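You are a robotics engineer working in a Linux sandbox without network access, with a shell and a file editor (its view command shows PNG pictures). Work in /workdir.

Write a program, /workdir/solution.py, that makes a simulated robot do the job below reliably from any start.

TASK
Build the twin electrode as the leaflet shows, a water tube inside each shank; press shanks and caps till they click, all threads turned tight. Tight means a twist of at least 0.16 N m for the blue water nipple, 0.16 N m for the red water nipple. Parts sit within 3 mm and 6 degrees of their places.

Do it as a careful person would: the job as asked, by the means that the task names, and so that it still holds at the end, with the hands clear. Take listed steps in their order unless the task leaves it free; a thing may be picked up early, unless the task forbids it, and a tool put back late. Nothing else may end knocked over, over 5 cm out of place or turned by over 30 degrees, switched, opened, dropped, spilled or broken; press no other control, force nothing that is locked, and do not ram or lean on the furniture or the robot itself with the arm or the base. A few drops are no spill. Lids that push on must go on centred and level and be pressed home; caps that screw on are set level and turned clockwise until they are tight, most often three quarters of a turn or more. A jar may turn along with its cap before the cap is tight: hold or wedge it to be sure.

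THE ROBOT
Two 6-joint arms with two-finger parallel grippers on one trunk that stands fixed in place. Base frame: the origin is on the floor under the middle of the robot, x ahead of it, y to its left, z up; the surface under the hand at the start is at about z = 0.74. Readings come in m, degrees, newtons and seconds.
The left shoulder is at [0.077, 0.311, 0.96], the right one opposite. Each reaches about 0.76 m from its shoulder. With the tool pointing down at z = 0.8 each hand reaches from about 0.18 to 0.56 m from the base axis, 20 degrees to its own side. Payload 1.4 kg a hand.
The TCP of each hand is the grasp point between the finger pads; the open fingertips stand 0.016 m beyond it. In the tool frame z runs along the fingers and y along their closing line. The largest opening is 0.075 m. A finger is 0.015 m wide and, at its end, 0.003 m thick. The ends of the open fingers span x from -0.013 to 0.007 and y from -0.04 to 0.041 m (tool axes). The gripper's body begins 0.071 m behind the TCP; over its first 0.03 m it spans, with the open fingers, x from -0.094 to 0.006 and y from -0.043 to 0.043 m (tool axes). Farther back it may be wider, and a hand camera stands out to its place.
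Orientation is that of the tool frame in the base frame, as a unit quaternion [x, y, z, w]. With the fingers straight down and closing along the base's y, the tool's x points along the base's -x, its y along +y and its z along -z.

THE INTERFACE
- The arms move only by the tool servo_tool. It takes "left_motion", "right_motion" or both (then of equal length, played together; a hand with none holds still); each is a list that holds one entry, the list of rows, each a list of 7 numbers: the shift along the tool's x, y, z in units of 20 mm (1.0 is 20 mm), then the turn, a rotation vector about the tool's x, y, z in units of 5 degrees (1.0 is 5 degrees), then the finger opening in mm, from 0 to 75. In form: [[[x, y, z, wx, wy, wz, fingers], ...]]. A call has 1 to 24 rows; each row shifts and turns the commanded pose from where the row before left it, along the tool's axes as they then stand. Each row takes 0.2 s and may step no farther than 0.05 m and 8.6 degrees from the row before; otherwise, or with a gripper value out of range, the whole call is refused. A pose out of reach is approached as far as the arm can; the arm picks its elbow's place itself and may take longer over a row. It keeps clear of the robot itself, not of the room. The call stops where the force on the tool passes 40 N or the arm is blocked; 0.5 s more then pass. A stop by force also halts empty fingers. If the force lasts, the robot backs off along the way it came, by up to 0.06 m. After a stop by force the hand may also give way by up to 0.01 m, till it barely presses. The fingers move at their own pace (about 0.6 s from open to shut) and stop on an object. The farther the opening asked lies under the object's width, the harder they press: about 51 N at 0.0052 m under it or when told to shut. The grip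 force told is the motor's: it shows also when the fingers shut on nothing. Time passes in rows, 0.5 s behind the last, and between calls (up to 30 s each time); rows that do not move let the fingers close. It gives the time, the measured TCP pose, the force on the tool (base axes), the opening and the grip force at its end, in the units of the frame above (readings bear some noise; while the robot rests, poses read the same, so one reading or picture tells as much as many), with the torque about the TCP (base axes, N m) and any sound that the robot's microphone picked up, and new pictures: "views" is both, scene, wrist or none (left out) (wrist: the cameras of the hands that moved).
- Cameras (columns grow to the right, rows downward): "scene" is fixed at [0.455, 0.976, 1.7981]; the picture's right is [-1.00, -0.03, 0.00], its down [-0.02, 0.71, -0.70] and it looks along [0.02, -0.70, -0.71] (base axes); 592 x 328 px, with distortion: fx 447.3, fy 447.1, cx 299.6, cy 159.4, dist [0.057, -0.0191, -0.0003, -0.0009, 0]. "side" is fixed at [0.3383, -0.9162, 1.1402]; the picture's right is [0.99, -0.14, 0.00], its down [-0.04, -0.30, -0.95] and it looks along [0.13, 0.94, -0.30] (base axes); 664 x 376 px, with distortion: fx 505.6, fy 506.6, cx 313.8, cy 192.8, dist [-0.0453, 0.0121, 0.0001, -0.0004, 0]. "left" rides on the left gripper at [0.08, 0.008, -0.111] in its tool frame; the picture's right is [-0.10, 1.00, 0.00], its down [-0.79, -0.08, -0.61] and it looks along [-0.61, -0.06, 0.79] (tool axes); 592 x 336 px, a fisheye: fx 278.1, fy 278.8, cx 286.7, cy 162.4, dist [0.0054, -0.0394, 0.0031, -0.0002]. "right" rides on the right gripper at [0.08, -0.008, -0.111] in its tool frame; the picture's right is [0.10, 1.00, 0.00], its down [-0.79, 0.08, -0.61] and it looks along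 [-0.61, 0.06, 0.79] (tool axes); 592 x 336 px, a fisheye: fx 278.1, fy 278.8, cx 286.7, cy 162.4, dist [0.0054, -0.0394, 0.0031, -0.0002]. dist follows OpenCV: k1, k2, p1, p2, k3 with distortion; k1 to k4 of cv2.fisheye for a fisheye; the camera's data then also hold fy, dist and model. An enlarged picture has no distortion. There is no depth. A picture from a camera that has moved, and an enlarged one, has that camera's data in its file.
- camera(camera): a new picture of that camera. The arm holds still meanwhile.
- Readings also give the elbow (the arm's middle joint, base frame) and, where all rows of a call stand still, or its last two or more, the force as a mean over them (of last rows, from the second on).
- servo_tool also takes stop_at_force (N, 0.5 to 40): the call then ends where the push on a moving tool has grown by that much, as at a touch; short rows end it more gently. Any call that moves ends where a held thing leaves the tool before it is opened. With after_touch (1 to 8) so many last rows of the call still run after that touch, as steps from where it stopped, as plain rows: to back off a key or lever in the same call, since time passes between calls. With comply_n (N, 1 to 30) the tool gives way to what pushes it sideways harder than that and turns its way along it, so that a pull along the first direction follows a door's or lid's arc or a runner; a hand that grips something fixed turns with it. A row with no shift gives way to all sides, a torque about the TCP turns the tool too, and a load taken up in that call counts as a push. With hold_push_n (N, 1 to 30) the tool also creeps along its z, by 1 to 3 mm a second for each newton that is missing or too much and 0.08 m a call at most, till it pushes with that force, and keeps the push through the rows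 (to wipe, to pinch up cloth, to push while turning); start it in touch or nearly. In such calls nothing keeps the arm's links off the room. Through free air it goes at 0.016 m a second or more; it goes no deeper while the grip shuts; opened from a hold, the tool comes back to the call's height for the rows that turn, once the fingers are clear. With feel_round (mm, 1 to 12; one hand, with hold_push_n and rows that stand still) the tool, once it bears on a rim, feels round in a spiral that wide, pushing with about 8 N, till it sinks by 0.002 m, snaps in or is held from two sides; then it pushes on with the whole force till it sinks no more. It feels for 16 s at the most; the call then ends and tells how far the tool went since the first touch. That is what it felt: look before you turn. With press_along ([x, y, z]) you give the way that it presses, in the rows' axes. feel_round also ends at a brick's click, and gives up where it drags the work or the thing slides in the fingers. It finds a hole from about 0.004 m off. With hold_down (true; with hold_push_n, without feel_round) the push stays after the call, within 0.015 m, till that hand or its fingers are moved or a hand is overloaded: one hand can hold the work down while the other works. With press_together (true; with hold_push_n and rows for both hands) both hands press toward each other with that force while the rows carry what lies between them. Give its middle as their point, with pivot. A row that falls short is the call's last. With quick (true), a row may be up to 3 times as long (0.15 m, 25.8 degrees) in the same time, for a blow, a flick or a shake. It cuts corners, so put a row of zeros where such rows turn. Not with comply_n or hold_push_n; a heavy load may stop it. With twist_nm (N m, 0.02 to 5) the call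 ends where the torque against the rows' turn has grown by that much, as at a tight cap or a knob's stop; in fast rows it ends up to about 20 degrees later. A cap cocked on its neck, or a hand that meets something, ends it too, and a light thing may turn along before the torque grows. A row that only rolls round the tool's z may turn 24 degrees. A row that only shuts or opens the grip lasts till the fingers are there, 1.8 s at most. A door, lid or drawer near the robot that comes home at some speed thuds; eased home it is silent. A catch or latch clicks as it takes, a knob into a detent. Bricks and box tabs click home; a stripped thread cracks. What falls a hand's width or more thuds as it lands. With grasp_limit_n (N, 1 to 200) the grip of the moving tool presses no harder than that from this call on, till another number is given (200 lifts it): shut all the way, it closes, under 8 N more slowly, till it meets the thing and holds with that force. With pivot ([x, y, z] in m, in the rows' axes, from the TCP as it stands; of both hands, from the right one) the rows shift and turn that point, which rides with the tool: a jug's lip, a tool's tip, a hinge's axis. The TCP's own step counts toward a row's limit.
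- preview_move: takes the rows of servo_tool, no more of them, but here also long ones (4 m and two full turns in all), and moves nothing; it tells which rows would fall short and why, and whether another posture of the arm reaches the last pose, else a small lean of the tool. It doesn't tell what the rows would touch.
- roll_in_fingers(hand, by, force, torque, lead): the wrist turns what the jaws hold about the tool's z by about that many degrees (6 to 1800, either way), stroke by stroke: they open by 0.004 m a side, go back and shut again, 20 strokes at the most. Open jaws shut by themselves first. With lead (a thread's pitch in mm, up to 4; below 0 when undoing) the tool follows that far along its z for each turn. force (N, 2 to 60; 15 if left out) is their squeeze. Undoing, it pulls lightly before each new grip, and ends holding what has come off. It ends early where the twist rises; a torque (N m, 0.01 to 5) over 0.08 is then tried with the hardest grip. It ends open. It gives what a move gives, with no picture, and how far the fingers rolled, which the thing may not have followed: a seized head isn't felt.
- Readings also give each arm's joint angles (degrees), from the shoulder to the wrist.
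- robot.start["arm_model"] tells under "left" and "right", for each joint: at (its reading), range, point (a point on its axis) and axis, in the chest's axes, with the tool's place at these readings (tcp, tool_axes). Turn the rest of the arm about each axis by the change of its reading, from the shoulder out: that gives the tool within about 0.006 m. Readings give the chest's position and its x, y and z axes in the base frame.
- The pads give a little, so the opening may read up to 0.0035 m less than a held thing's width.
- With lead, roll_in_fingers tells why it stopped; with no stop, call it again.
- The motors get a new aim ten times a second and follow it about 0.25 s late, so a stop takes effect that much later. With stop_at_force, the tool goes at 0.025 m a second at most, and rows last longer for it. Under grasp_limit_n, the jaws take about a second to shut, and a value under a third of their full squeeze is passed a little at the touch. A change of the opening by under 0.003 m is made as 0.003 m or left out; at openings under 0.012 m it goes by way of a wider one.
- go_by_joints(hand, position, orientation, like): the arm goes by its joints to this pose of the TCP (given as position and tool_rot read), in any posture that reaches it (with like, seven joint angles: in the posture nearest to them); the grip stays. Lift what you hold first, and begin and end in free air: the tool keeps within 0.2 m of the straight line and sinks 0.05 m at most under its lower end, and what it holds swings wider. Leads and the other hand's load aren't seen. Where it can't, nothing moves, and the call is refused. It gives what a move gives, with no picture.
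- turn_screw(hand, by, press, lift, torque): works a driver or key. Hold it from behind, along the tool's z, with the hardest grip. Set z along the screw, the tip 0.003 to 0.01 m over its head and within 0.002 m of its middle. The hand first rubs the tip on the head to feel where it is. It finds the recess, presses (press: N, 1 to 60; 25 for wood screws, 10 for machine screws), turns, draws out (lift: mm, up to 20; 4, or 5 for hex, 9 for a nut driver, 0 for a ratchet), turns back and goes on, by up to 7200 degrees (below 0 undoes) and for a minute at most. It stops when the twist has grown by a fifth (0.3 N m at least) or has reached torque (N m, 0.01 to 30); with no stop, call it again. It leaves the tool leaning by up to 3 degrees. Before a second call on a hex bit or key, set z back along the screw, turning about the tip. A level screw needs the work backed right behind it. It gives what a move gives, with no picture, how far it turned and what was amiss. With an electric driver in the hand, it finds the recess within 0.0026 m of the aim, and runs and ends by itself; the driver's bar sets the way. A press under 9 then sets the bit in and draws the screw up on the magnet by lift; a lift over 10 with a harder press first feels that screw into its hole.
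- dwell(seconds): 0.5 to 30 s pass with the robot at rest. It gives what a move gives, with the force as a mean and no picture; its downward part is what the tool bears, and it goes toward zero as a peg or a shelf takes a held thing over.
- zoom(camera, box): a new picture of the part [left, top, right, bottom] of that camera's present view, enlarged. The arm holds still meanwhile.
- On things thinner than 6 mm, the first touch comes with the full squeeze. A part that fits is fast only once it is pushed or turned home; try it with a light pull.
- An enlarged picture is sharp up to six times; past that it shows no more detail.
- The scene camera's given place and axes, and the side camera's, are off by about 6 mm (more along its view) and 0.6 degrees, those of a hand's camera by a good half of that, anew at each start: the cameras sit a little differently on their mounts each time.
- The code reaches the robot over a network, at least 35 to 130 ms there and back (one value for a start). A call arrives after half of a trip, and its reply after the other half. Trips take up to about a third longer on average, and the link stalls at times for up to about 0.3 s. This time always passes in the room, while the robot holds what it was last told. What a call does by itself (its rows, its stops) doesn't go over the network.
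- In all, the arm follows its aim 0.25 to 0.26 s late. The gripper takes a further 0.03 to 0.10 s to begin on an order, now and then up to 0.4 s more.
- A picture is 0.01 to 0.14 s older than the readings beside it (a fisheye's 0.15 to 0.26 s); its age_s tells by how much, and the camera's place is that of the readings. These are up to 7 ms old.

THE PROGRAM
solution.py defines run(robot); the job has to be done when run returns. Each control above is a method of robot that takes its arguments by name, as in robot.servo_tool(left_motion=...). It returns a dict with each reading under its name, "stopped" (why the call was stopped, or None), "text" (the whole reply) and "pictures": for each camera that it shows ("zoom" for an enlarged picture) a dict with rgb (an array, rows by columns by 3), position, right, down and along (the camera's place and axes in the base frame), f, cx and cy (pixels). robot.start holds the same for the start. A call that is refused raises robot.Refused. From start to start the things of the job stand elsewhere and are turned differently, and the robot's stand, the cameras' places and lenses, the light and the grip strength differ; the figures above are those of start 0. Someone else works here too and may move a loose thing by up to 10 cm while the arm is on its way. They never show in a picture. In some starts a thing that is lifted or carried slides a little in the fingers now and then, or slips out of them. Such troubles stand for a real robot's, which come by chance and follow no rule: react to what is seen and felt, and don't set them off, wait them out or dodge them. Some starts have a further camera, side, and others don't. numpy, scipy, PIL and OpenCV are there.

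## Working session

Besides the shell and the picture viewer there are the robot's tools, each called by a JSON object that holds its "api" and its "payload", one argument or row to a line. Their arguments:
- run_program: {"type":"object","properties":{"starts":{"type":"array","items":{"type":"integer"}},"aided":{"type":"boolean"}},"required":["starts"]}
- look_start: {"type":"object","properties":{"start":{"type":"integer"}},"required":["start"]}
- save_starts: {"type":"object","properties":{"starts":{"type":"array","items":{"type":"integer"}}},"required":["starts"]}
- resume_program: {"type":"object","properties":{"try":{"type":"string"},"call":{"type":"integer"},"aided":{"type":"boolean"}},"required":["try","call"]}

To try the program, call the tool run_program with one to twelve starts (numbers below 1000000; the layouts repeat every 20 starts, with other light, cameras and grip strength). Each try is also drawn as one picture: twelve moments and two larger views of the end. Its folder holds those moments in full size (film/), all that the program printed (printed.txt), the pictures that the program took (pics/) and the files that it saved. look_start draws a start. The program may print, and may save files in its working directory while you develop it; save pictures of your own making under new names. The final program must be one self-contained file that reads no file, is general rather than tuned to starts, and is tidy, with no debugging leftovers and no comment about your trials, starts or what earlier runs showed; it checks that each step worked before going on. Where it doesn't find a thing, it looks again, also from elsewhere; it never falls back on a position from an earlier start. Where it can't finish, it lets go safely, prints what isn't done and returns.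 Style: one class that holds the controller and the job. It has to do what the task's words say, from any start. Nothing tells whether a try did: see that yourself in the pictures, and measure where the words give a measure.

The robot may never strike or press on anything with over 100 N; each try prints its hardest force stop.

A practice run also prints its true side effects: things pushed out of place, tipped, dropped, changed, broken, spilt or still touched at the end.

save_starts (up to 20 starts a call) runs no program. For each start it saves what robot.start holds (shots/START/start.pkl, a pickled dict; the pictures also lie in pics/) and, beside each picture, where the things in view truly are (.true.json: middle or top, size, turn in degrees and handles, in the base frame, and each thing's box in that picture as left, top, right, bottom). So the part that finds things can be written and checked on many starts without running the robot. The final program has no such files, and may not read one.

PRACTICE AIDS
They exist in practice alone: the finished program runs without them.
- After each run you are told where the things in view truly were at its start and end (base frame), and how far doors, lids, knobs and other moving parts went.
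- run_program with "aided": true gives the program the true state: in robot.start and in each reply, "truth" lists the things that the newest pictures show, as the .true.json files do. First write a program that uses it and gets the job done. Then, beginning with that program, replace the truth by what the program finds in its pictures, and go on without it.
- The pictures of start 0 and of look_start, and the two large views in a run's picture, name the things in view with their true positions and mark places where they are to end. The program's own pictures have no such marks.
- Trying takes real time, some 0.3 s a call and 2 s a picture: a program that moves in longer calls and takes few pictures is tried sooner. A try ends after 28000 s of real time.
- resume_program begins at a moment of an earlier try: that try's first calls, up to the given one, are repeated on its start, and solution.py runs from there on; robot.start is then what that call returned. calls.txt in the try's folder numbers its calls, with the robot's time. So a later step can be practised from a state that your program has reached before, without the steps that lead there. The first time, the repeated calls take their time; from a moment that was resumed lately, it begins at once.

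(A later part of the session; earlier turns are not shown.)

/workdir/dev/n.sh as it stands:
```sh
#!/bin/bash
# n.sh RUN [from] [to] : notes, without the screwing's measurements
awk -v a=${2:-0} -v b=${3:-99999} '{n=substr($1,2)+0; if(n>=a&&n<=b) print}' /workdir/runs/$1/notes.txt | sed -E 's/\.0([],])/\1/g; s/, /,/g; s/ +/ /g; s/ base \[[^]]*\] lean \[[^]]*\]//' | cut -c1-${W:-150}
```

```bash
cd /workdir; for r in 0 3 5; do echo == $r; n=$(grep -n "STEP long shank's sleeve loose" runs/023_start$r/notes.txt | head -1 | sed -E 's/.*\[([0-9]+) .*/\1/'); W=135 dev/n.sh 023_start$r $n | grep -v "identify\|last look\|AIM" | head -75; done
```

```text
== 0
[650 t1170] STEP long shank's sleeve loose
[653 t1175] plan left tilt 34.0 open 46 total 4.1 direct
[659 t1186] closed left width 28.5 in hand [6.7,0,22.5] [-0.57,-0,-0.82]
[660 t1187] STEP long shank's sleeve held
[660 t1187] setting 6.4 watcher 7.1
[667 t1204] m [-0.2,1.2,146] -> [-0.8,-2.4,143.7] lean [-0.2,-0.1] [99,66] true [-1,-2,143] tilt 0 F [1,-1,-0]
[672 t1211] m [-0.1,0.5,129.9] -> [0.1,0.7,129.8] lean [0.4,0] [99,76] true [0,1,130] tilt 1 F [-2,-1,-1]
[675 t1214] m [-0.9,0.2,120.5] -> [-0.3,0.3,120.5] lean [-0.1,0.1] [98,66] true [0,1,120] tilt 0 F [-0,0,-1]
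[679 t1222] m [0.3,-0.7,64] -> [0.5,0.1,64] lean [0.5,0] [92,90] true [1,1,64] tilt 0 F [-1,0,0]
[683 t1225] m [0.5,0.1,64] -> [0.8,0.3,64.1] lean [-0.3,1.4] [74,76] true [1,1,64] tilt 0 F [1,-1,-0]
[683 t1225] STEP long shank's sleeve set
[683 t1225] STEP short shank's sleeve loose
[686 t1231] plan right tilt 34.0 open 46 total 3.8 direct
[692 t1242] closed right width 28.5 in hand [7.1,-0,23.3] [-0.55,0,-0.83]
[693 t1244] STEP short shank's sleeve held
[693 t1244] setting 5.9 watcher 7.1
[700 t1258] m [-0.7,-0,122.7] -> [2.5,2.3,120.9] lean [0.3,-0.4] [84,81] true [2,2,121] tilt 0 F [-3,-1,-1]
[704 t1264] m [-0.4,0.3,104.6] -> [-0.4,0,104.4] lean [-0.3,0.1] [84,83] true [-1,0,105] tilt 1 F [-0,0,-0]
[708 t1269] m [-0.4,-0.2,96.8] -> [-0.4,0.3,96.9] lean [-0,0.4] [89,84] true [-1,0,97] tilt 1 F [0,-0,0]
[712 t1276] m [0.6,0.3,64.1] -> [0.2,0.6,64.3] lean [-0.1,0.2] [85,80] true [0,1,64] tilt 0 F [-0,-0,0]
[716 t1280] m [0.2,0.6,64.3] -> [-0.2,0.2,64.3] lean [0.1,0.5] [74,70] true [0,1,64] tilt 0 F [2,1,1]
[716 t1280] STEP short shank's sleeve set
[716 t1280] STEP long shank's welding cap loose
[719 t1285] plan left tilt 63.0 open 34 total 8.4 direct
[727 t1302] closed left width 15.0 in hand [6.6,0,21.1] [-0.88,-0,-0.48]
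[728 t1304] STEP long shank's welding cap held
[728 t1304] setting 5.0 watcher 5.8
[735 t1321] m [-0.9,0.5,153.6] -> [-3.2,-1.1,150.6] lean [1.9,4.5] [90,97] true [-3,0,151] tilt 5 F [-1,-0,-1]
[740 t1329] m [0.4,-0.4,138.9] -> [0.6,-0.5,139] lean [-0.9,-0.3] [95,97] true [1,0,139] tilt 0 F [2,-0,-0]
[741 t1329] < heard: pop
[746 t1338] m [0.4,-0.3,134.4] -> [-0.2,-0.2,134.2] lean [0.8,-0.4] [95,92] true [0,0,134] tilt 1 F [0,-0,1]
[747 t1338] < heard: snap
[752 t1348] m [-0.3,0.3,139.4] -> [-0.1,0.2,139.5] lean [-0.3,-0.7] [97,97] true [0,1,139] tilt 0 F [-1,2,-1]
[758 t1358] m [-0.7,-0.5,134.4] -> [-0.3,-0.2,134.3] lean [0.4,0.2] [97,95] true [0,0,134] tilt 1 F [0,1,0]
[762 t1364] m [-0.1,0.2,140.8] -> [-0.5,-0.1,141.2] lean [-0.3,-0] [97,100] true [0,0,141] tilt 0 F [-1,-1,-0]
[768 t1373] m [-0.2,-0.1,134] -> [-0.3,-0.2,134] lean [0.2,-0.4] [97,97] true [0,0,134] tilt 1 F [-2,1,0]
[774 t1383] m [0.2,0.1,140.7] -> [0.4,0,140.5] lean [-0.6,0] [100,100] true [1,1,140] tilt 0 F [-0,-2,-0]
[775 t1383] < heard: pop
[780 t1393] m [0.1,-0.2,134.4] -> [-0.2,-0.3,134.4] lean [0.3,0.1] [90,94] true [0,0,134] tilt 1 F [-0,-0,-1]
[781 t1393] < heard: snap
[786 t1403] m [0.6,-0.4,141.1] -> [1.4,0.8,141.5] lean [-0.5,-0] [99,97] true [2,1,141] tilt 0 F [0,-0,0]
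[789 t1406] m [0.3,0.3,140.1] -> [0.4,0.2,140] lean [-0.2,-0.3] [100,97] true [1,1,140] tilt 0 F [1,-0,-1]
[795 t1415] m [-0.1,-0.3,134.2] -> [-0.2,-0.2,133.9] lean [0.3,-0.8] [100,97] true [0,0,134] tilt 1 F [0,1,0]
[798 t1418] m [0,0.2,134] -> [-0.2,-0.2,133.9] lean [-0.1,0.1] [98,95] true [0,0,134] tilt 0 F [-0,-0,-0]
[802 t1422] m [-0.2,-0.2,133.9] -> [-0,0.1,133.8] lean [0.3,-0.3] [94,100] true [0,0,134] tilt 0 F [2,-2,-1]
[802 t1422] STEP long shank's welding cap set
[810 t1441] closed left width 15.2 in hand [2.8,0,18.9] [-0.44,-0,-0.9]
[814 t1451] press 15 False tilt 27.0
[816 t1453] < heard: snap
[817 t1460] press 21 True tilt 26.0
[818 t1460] m [0,0,126.6] -> [-0.1,-0,126.2] lean [0,-0] [100] true [0,0,126] tilt 1 F [7,-4,-1]
[820 t1464] STEP short shank's welding cap loose
[823 t1468] plan right tilt -50.0 open 34 total 7.8 direct
[830 t1481] closed right width 15.0 in hand [-9.9,-0,22.3] [0.76,0,-0.65]
[831 t1483] STEP short shank's welding cap held
[831 t1483] setting 3.5 watcher 4.0
[839 t1500] m [0.3,-0.1,131] -> [2.7,-4.2,129.9] lean [-1.2,2.9] [25,100] true [1,0,130] tilt 1 F [-0,-0,0]
[843 t1506] m [0.4,0.1,115.1] -> [-0.6,2,115.7] lean [-1.1,2.6] [82,100] true [-1,4,116] tilt 3 F [1,1,0]
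[848 t1514] m [0.7,-0.1,115.3] -> [1.8,-2.6,114.4] lean [-0.5,-0.5] [35,100] true [0,1,115] tilt 6 F [2,0,-1]
[852 t1520] m [-0.3,0,115.3] -> [2.1,-4.3,114.1] lean [-1.5,2.4] [44,100] true [-1,3,116] tilt 5 F [0,0,-0]
[858 t1530] m [-0.3,-0.2,111.4] -> [1.5,-4.7,110.9] lean [-1.4,2.1] [76,90] true [-3,7,114] tilt 8 F [0,0,-0]
[864 t1540] m [0.8,0.6,119.5] -> [0.9,0.9,120.2] lean [-0.9,-1.9] [49,93] true [-4,12,123] tilt 11 F [-2,-0,-0]
[870 t1550] m [-0.4,-0.1,116.1] -> [1.6,-5.7,114.2] lean [1.1,2.9] [70,79] true [-5,11,119] tilt 10 F [2,0,-0]
[874 t1555] m [0.4,-0.1,115.9] -> [1.2,-6.1,115.2] lean [0.1,5.2] [55,55] true [-7,16,121] tilt 12 F [-0,0,-0]
[878 t1561] m [-0.2,-0,108.1] -> [2.7,-4.1,106.8] lean [1.5,-4.7] [63,66] true [-8,20,115] tilt 17 F [1,-1,-1]
[882 t1566] m [-1,-0.3,107.7] -> [-0.1,-3,103.5] lean [1.7,0.3] [88,62] true [-12,25,114] tilt 11 F [2,-1,-1]
[886 t1570] m [-0.1,-3,103.5] -> [0.1,-3.7,101.4] lean [1,-3.1] [64,16] true [0,66,126] tilt 1 F [-3,0,-0]
[886 t1570] STEP short shank's welding cap set
[892 t1584] < heard: pop
[892 t1586] closed right width 10.5 in hand [-1.3,0,20.3] [-0.3,-0,-0.95]
[895 t1590] < heard: snap
[896 t1596] press 15 True tilt 17.0
[897 t1596] m [0,0,101.4] -> [-0,-0.1,93.6] lean [-0,-0] [100] true [0,66,126] tilt 1 F [-4,-1,1]
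[901 t1606] PRINT The twin electrode is built.
== 3
[781 t1374] STEP long shank's sleeve loose
[784 t1378] plan left tilt 26.0 open 46 total 4.5 direct
[792 t1396] closed left width 27.8 in hand [5,0,23.5] [-0.44,-0,-0.9]
[793 t1397] STEP long shank's sleeve held
[793 t1397] setting 6.0 watcher 6.9
[799 t1410] m [0.4,0.7,146.2] -> [-0.1,-0.6,145.1] lean [0.8,0.2] [97,85] true [0,0,144] tilt 1 F [1,0,-0]
[802 t1413] m [0.4,0,129.2] -> [0.4,0.3,129] lean [0,-0] [97,87] true [0,0,129] tilt 0 F [-0,0,-1]
[805 t1416] m [-0.2,0.4,121.7] -> [-0.2,-0.2,121.8] lean [0.3,-0] [97,84] true [0,0,122] tilt 0 F [2,-0,0]
[809 t1423] m [0.8,-0.3,64.5] -> [0.9,0,64.4] lean [0.1,-0.5] [92,76] true [1,0,64] tilt 0 F [-1,-0,2]
[813 t1427] m [0.9,0,64.4] -> [0.7,0.4,64.4] lean [0.4,-0.5] [70,64] true [1,0,64] tilt 0 F [6,-2,-1]
[813 t1427] STEP long shank's sleeve set
[813 t1427] STEP short shank's sleeve loose
[816 t1431] plan right tilt 48.0 open 46 total 4.2 direct
[822 t1440] closed right width 28.6 in hand [14.4,0,21] [-0.76,-0,-0.65]
[823 t1442] STEP short shank's sleeve held
[823 t1442] setting 5.5 watcher 6.6
[830 t1455] m [-0.9,-0.4,122] -> [0,3,120.6] lean [-0.3,1.5] [84,86] true [0,3,120] tilt 1 F [2,2,0]
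[836 t1465] m [0.9,0.4,107.6] -> [0.1,1.4,107.5] lean [0.7,0.8] [69,75] true [0,2,107] tilt 1 F [-1,-0,-0]
[842 t1474] m [-0.6,-0.5,105] -> [-0.5,-1.6,105] lean [0.9,1.3] [72,72] true [0,-1,105] tilt 2 F [-1,-0,-0]
[845 t1477] m [0.1,-0.2,104.2] -> [0,0.3,104] lean [-0,-0.5] [68,73] true [0,0,104] tilt 4 F [-0,0,-1]
[850 t1485] m [-0.2,-0.8,99.4] -> [-0,-1.2,99.5] lean [0.5,1] [74,73] true [0,-1,99] tilt 3 F [-0,-1,-2]
[851 t1485] < heard: pop
[854 t1491] m [0.4,-1.3,67.3] -> [-0,-0.7,67.2] lean [0.4,1.2] [89,84] true [0,-1,67] tilt 0 F [-2,-0,-0]
[858 t1494] m [-0,-0.7,67.2] -> [-0.4,-0.8,65.5] lean [0.3,0.7] [79,72] true [0,-1,65] tilt 0 F [0,0,-2]
[858 t1494] STEP short shank's sleeve set
[858 t1494] STEP long shank's welding cap loose
[861 t1499] plan left tilt 0.0 open 34 total 3.2 ROUGH
[868 t1512] closed left width 15.4 in hand [9.4,-0,9.4] [-0.89,0,0.45]
[874 t1529] STEP long shank's welding cap loose
[880 t1539] plan left tilt 57.0 open 34 total 5.7 direct
[887 t1560] closed left width 15.2 in hand [6.3,0,19.2] [-0.84,-0,-0.54]
[888 t1562] STEP long shank's welding cap held
[888 t1562] setting 6.0 watcher 6.5
[894 t1575] m [-0.6,1.2,154.2] -> [-3.9,2.1,153.6] lean [0.5,0.5] [95,100] true [-4,2,153] tilt 1 F [-0,-0,-0]
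[899 t1582] m [0.1,0.1,138.2] -> [0.1,-0.2,137.5] lean [0.7,-0.1] [95,97] true [0,0,138] tilt 1 F [1,-0,-0]
[905 t1592] m [1,-0.3,140.6] -> [0.6,-1.3,141.3] lean [-0.5,0.4] [96,100] true [1,-1,141] tilt 0 F [1,1,0]
[911 t1601] m [-0.5,-0.3,138.6] -> [-0.7,-0.7,137.9] lean [0.5,1] [94,86] true [0,0,138] tilt 0 F [-0,0,-0]
[917 t1610] m [-0.9,0.3,134.8] -> [-0.4,0.8,135.5] lean [-0.1,-1] [92,100] true [0,1,135] tilt 1 F [1,1,1]
[923 t1620] m [-1.6,-0.4,138.5] -> [-1.3,0.8,137.7] lean [0.7,0.1] [86,87] true [-2,0,138] tilt 1 F [-0,-0,-0]
[926 t1623] m [-0,0.2,138.8] -> [-0.7,-0.6,139.4] lean [-0.2,-0.6] [94,100] true [-1,-1,139] tilt 1 F [-0,-0,0]
[930 t1628] m [0.1,-0,139.4] -> [0.1,-0.9,139.6] lean [-0.3,0.3] [98,100] true [0,-1,139] tilt 0 F [0,-0,-0]
[931 t1628] < heard: pop
[936 t1638] m [0.1,-0.6,134] -> [0.1,-0,134.5] lean [1.2,-0.8] [93,100] true [0,0,134] tilt 2 F [-1,0,-1]
[937 t1638] < heard: snap
[942 t1647] m [-0.7,0.3,139.4] -> [-0.9,0.2,139] lean [0.4,-0.6] [98,100] true [-1,0,138] tilt 1 F [0,-0,0]
[948 t1656] m [0.3,-0.2,134.3] -> [0.1,-0,134.5] lean [-0.2,0.3] [93,100] true [0,0,134] tilt 0 F [-1,1,1]
[951 t1659] m [-0.2,0.6,139.1] -> [0,0.8,139.4] lean [-0.4,-0.2] [98,100] true [0,1,138] tilt 0 F [-1,-0,-0]
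[957 t1669] m [-0.1,0,135.2] -> [-0,-0.1,135] lean [0.9,0.1] [92,100] true [0,0,134] tilt 1 F [0,-1,0]
[962 t1676] m [0.1,0.1,140.6] -> [0.2,0,140.9] lean [-0.5,-0] [96,100] true [0,0,140] tilt 0 F [-1,-1,-1]
[968 t1686] m [0.1,-0.8,135] -> [0.1,0.2,134.7] lean [2,-1] [97,100] true [0,0,134] tilt 3 F [1,0,-0]
[968 t1686] PRINT Trying again: the long shank's welding cap does not go in
[968 t1686] RECOVER long shank's welding cap held False
[970 t1689] recovered held
[970 t1689] STEP long shank's welding cap held
[970 t1689] setting 5.8 watcher 6.3
[977 t1697] m [-0.3,1,153.2] -> [-0.9,-0.3,153.6] lean [-1.1,0.6] [91,100] true [-1,1,153] tilt 1 F [-1,0,-1]
[981 t1703] m [0.1,0,138.8] -> [0.3,1.4,138.5] lean [1.2,-0.5] [95,100] true [1,1,138] tilt 2 F [-0,1,-1]
[987 t1712] m [-1.4,0.1,138.9] -> [-1.5,-0.8,138.8] lean [0.3,-0.1] [97,100] true [-1,-1,138] tilt 1 F [0,0,-1]
[991 t1717] m [0.3,-0.1,140.1] -> [0.1,-0.9,140.3] lean [-0.6,0.1] [98,100] true [0,0,139] tilt 1 F [-0,-1,-0]
[997 t1726] m [0.1,-1,134.5] -> [-0.2,-0.5,134.5] lean [3.9,-0.4] [91,100] true [1,0,134] tilt 4 F [-0,-0,0]
[1002 t1734] m [0.1,0.1,139.1] -> [0.3,1.1,139.1] lean [-1.9,0.2] [95,84] true [0,1,139] tilt 1 F [1,-1,-1]
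[1008 t1743] m [0.3,-0.1,140.2] -> [0.1,-1,140.4] lean [-0.2,0] [94,100] true [0,-1,140] tilt 2 F [1,-2,-1]
[1011 t1745] m [-0.3,0.2,139.9] -> [-0.3,-0.1,139.9] lean [0,-0] [92,97] true [0,0,139] tilt 2 F [0,-0,-0]
[1017 t1755] m [0.9,-0.8,135.2] -> [-0.3,-0.5,135.2] lean [6.4,-0.6] [84,100] true [1,0,134] tilt 6 F [2,-1,-0]
[1022 t1762] m [-0.6,0.1,139.5] -> [-0.2,0.4,139.7] lean [0.1,1.7] [90,85] true [0,1,139] tilt 1 F [-0,1,-0]
[1026 t1769] < heard: pop
[1028 t1772] m [-0.1,0.2,135] -> [-0.3,-0.5,135.2] lean [0.2,-2.5] [88,100] true [0,0,135] tilt 3 F [0,0,-0]
[1029 t1772] < heard: snap
[1032 t1777] m [-0.6,0.1,139] -> [-1,-0.5,138.9] lean [0.3,1] [88,91] true [-1,0,138] tilt 1 F [0,-0,-1]
[1033 t1777] < heard: pop
[1038 t1786] m [0.1,0.2,134.8] -> [0.1,-0.9,134.9] lean [-3,0.9] [84,97] true [0,0,134] tilt 2 F [-1,0,-0]
[1039 t1786] < heard: snap
[1043 t1793] m [-0.2,0.6,139.6] -> [1.7,2.4,139] lean [-3.8,0.2] [87,56] true [1,3,139] tilt 3 F [-0,1,-0]
[1046 t1796] m [-0.1,0.4,139.6] -> [-0.1,0.9,139.3] lean [0.2,0.2] [84,48] true [0,1,139] tilt 6 F [0,0,-2]
[1049 t1801] < heard: pop
== 5
[921 t1577] STEP long shank's sleeve loose
[924 t1580] plan right tilt 34.0 open 46 total 3.8 direct
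[931 t1595] closed right width 28.2 in hand [6.6,0,21.2] [-0.56,-0,-0.83]
[932 t1597] STEP long shank's sleeve held
[932 t1597] setting 7.2 watcher 8.1
[939 t1611] m [-0,-0.7,143.1] -> [-0.5,-0.1,141.7] lean [0.6,0.2] [92,82] true [-1,-0,141] tilt 0 F [1,0,-0]
[945 t1621] m [-0.5,-0.5,127.2] -> [0,-0.5,127] lean [-0,-0.2] [88,82] true [-0,-1,127] tilt 0 F [1,1,-1]
[948 t1624] m [0,0.6,122.5] -> [0.1,0.3,122.9] lean [0,0.1] [82,83] true [-0,-0,123] tilt 0 F [-1,-0,-1]
[952 t1632] m [0.8,0.3,64.9] -> [0.9,-0.1,64.2] lean [-0.1,0.6] [90,89] true [-0,-0,64] tilt 1 F [1,1,1]
[956 t1635] m [0.9,-0.1,64.2] -> [0.4,-0.4,64.3] lean [0.2,0.6] [82,62] true [-0,-0,64] tilt 0 F [0,0,-1]
[956 t1635] STEP long shank's sleeve set
[956 t1635] STEP short shank's sleeve loose
[959 t1640] plan right tilt 26.0 open 46 total 3.8 direct
[967 t1656] closed right width 28.6 in hand [5.3,-0,22.5] [-0.43,0,-0.9]
[968 t1657] STEP short shank's sleeve held
[968 t1657] setting 6.5 watcher 7.5
[974 t1669] m [0.5,-0.8,122.5] -> [3.7,1.7,120.2] lean [0.1,-0.2] [82,70] true [4,2,120] tilt 0 F [1,-1,0]
[979 t1676] m [0.3,-0.4,105.6] -> [0.6,-0.5,105.4] lean [-0.5,0.1] [81,73] true [-0,-1,105] tilt 1 F [1,1,1]
[982 t1680] m [0.2,-0.2,98.1] -> [0.3,0.1,98.3] lean [-0.2,-0] [89,76] true [-0,-0,98] tilt 0 F [-2,0,0]
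[984 t1684] < heard: pop
[986 t1686] m [0.7,0.3,67.7] -> [-0.4,-0.6,68.3] lean [3.2,2.6] [82,85] true [-0,-0,68] tilt 4 F [-2,-1,1]
[987 t1686] < heard: snap
[990 t1690] m [-0.4,-0.6,68.3] -> [0.2,-1,64.1] lean [-0,0.9] [84,72] true [-0,-1,64] tilt 0 F [2,-0,-1]
[990 t1690] STEP short shank's sleeve set
[990 t1690] STEP long shank's welding cap loose
[993 t1695] plan left tilt -50.0 open 34 total 11.4 direct
[1001 t1710] closed left width 15.0 in hand [-10,0,21.7] [0.77,-0,-0.64]
[1002 t1712] STEP long shank's welding cap held
[1002 t1712] setting 7.6 watcher 4.5
[1009 t1727] m [-0.2,-0.5,155] -> [-2.7,-4.9,155.7] lean [0.8,3.4] [43,60] true [-1,1,153] tilt 2 F [0,-1,0]
[1015 t1737] m [-0.8,-0.4,138.7] -> [-0.6,-0.7,139.6] lean [-1.4,-0.4] [39,55] true [1,5,136] tilt 5 F [2,-0,0]
[1019 t1742] m [0.3,0.2,139.9] -> [-0,-0.2,139.6] lean [-0.8,-0.4] [40,56] true [1,6,136] tilt 5 F [1,0,0]
[1025 t1752] m [-0,-0.5,139.1] -> [0.2,-0.3,139.6] lean [-0.3,-0.5] [36,53] true [2,6,136] tilt 4 F [2,-1,3]
[1029 t1757] m [0.3,0.5,139.9] -> [-0.1,0.3,139.7] lean [0.7,-1.5] [36,56] true [1,6,136] tilt 5 F [-3,1,0]
[1035 t1767] m [-0.5,0.2,139.4] -> [0.1,0,139.6] lean [-0.9,-1] [36,60] true [1,6,136] tilt 3 F [-4,1,1]
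[1041 t1777] m [0.4,-0.7,140] -> [0.4,0.2,139.5] lean [-0,-1.5] [41,57] true [2,6,136] tilt 2 F [2,-1,-1]
[1045 t1782] m [-0.1,-0.2,139.5] -> [0.5,0.7,140.1] lean [-2,-6] [41,59] true [2,7,136] tilt 2 F [-2,1,0]
[1051 t1792] m [-0.1,0.8,140.3] -> [-0.9,-0.5,140.2] lean [-1.2,-5.7] [39,68] true [1,6,135] tilt 8 F [-2,1,1]
[1057 t1802] m [-0.1,0.2,140] -> [0.3,3.1,137.3] lean [1.5,-0.8] [36,81] true [2,7,134] tilt 14 F [-3,1,2]
[1063 t1812] m [-0.4,-0.5,138.3] -> [0.7,0.7,137.8] lean [-1.3,-2] [36,88] true [2,5,135] tilt 14 F [-2,2,-1]
[1064 t1812] < heard: pop
[1065 t1815] < heard: snap
[1069 t1821] m [-1.7,0.7,139.2] -> [-1.4,2.2,137.7] lean [-1,1.1] [48,80] true [-1,4,136] tilt 21 F [4,0,-1]
[1074 t1829] m [0.5,0.1,139] -> [1,0.5,139.4] lean [-1.4,-1.4] [50,70] true [2,3,137] tilt 20 F [-3,1,1]
[1075 t1829] < heard: pop
[1080 t1839] m [0.5,0.2,135.1] -> [1.4,3.5,133.1] lean [1.8,5] [94,89] true [2,3,133] tilt 23 F [3,0,1]
[1084 t1844] m [-0.1,1.1,133.7] -> [0.6,1.5,133.8] lean [1,2.4] [90,80] true [-0,-0,133] tilt 18 F [3,0,0]
[1085 t1844] < heard: snap
[1088 t1848] m [0.6,1.5,133.8] -> [1.2,4.1,133.5] lean [1.3,-1] [89,98] true [1,3,134] tilt 18 F [-1,0,-1]
[1088 t1848] STEP long shank's welding cap set
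[1095 t1863] < heard: pop
[1095 t1865] closed right width 15.0 in hand [1.3,-0,20.7] [-0.31,0,-0.95]
[1099 t1875] press 15 False tilt 18.0
[1102 t1879] < heard: snap
[1103 t1886] press 21 True tilt 19.0
[1104 t1886] m [0,0,129.2] -> [0.2,-0.3,132.2] lean [-0,-0] [82] true [3,1,130] tilt 17 F [-8,-4,0]
[1108 t1898] press 28 False tilt 18.0
[1109 t1898] m [0,0,129] -> [0.2,-0.2,132] lean [-0,-0] [85] true [2,1,129] tilt 17 F [-6,-4,-0]
[1109 t1898] PRINT Trying again: the long shank's welding cap does not go home
[1109 t1898] RECOVER long shank's welding cap set False
[1116 t1906] m [0,0,129.5] -> [0.2,-0.1,132.5] lean [-0,-0] [88] true [2,1,130] tilt 17 F [4,1,2]
[1116 t1906] recovered set
[1116 t1906] STEP long shank's welding cap set
[1124 t1922] closed right width 15.0 in hand [2,0,20] [-0.31,-0,-0.95]
[1127 t1930] press 15 False tilt 18.0
[1130 t1936] < heard: pop
[1130 t1939] press 21 False tilt 18.0
[1132 t1941] < heard: snap
[1133 t1948] press 28 True tilt 19.0
[1134 t1948] m [0,0,131.4] -> [0.2,-0.1,131.5] lean [-0.1,-0] [92] true [2,1,129] tilt 16 F [-5,-3,1]
[1134 t1948] PRINT Trying again: the long shank's welding cap does not go home
[1134 t1948] RECOVER long shank's welding cap set False
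[1141 t1956] m [0,0,131.6] -> [0.1,-0,132.1] lean [0,-0] [90] true [2,1,129] tilt 15 F [1,1,-0]
[1141 t1956] recovered set
[1141 t1956] STEP long shank's welding cap set
```

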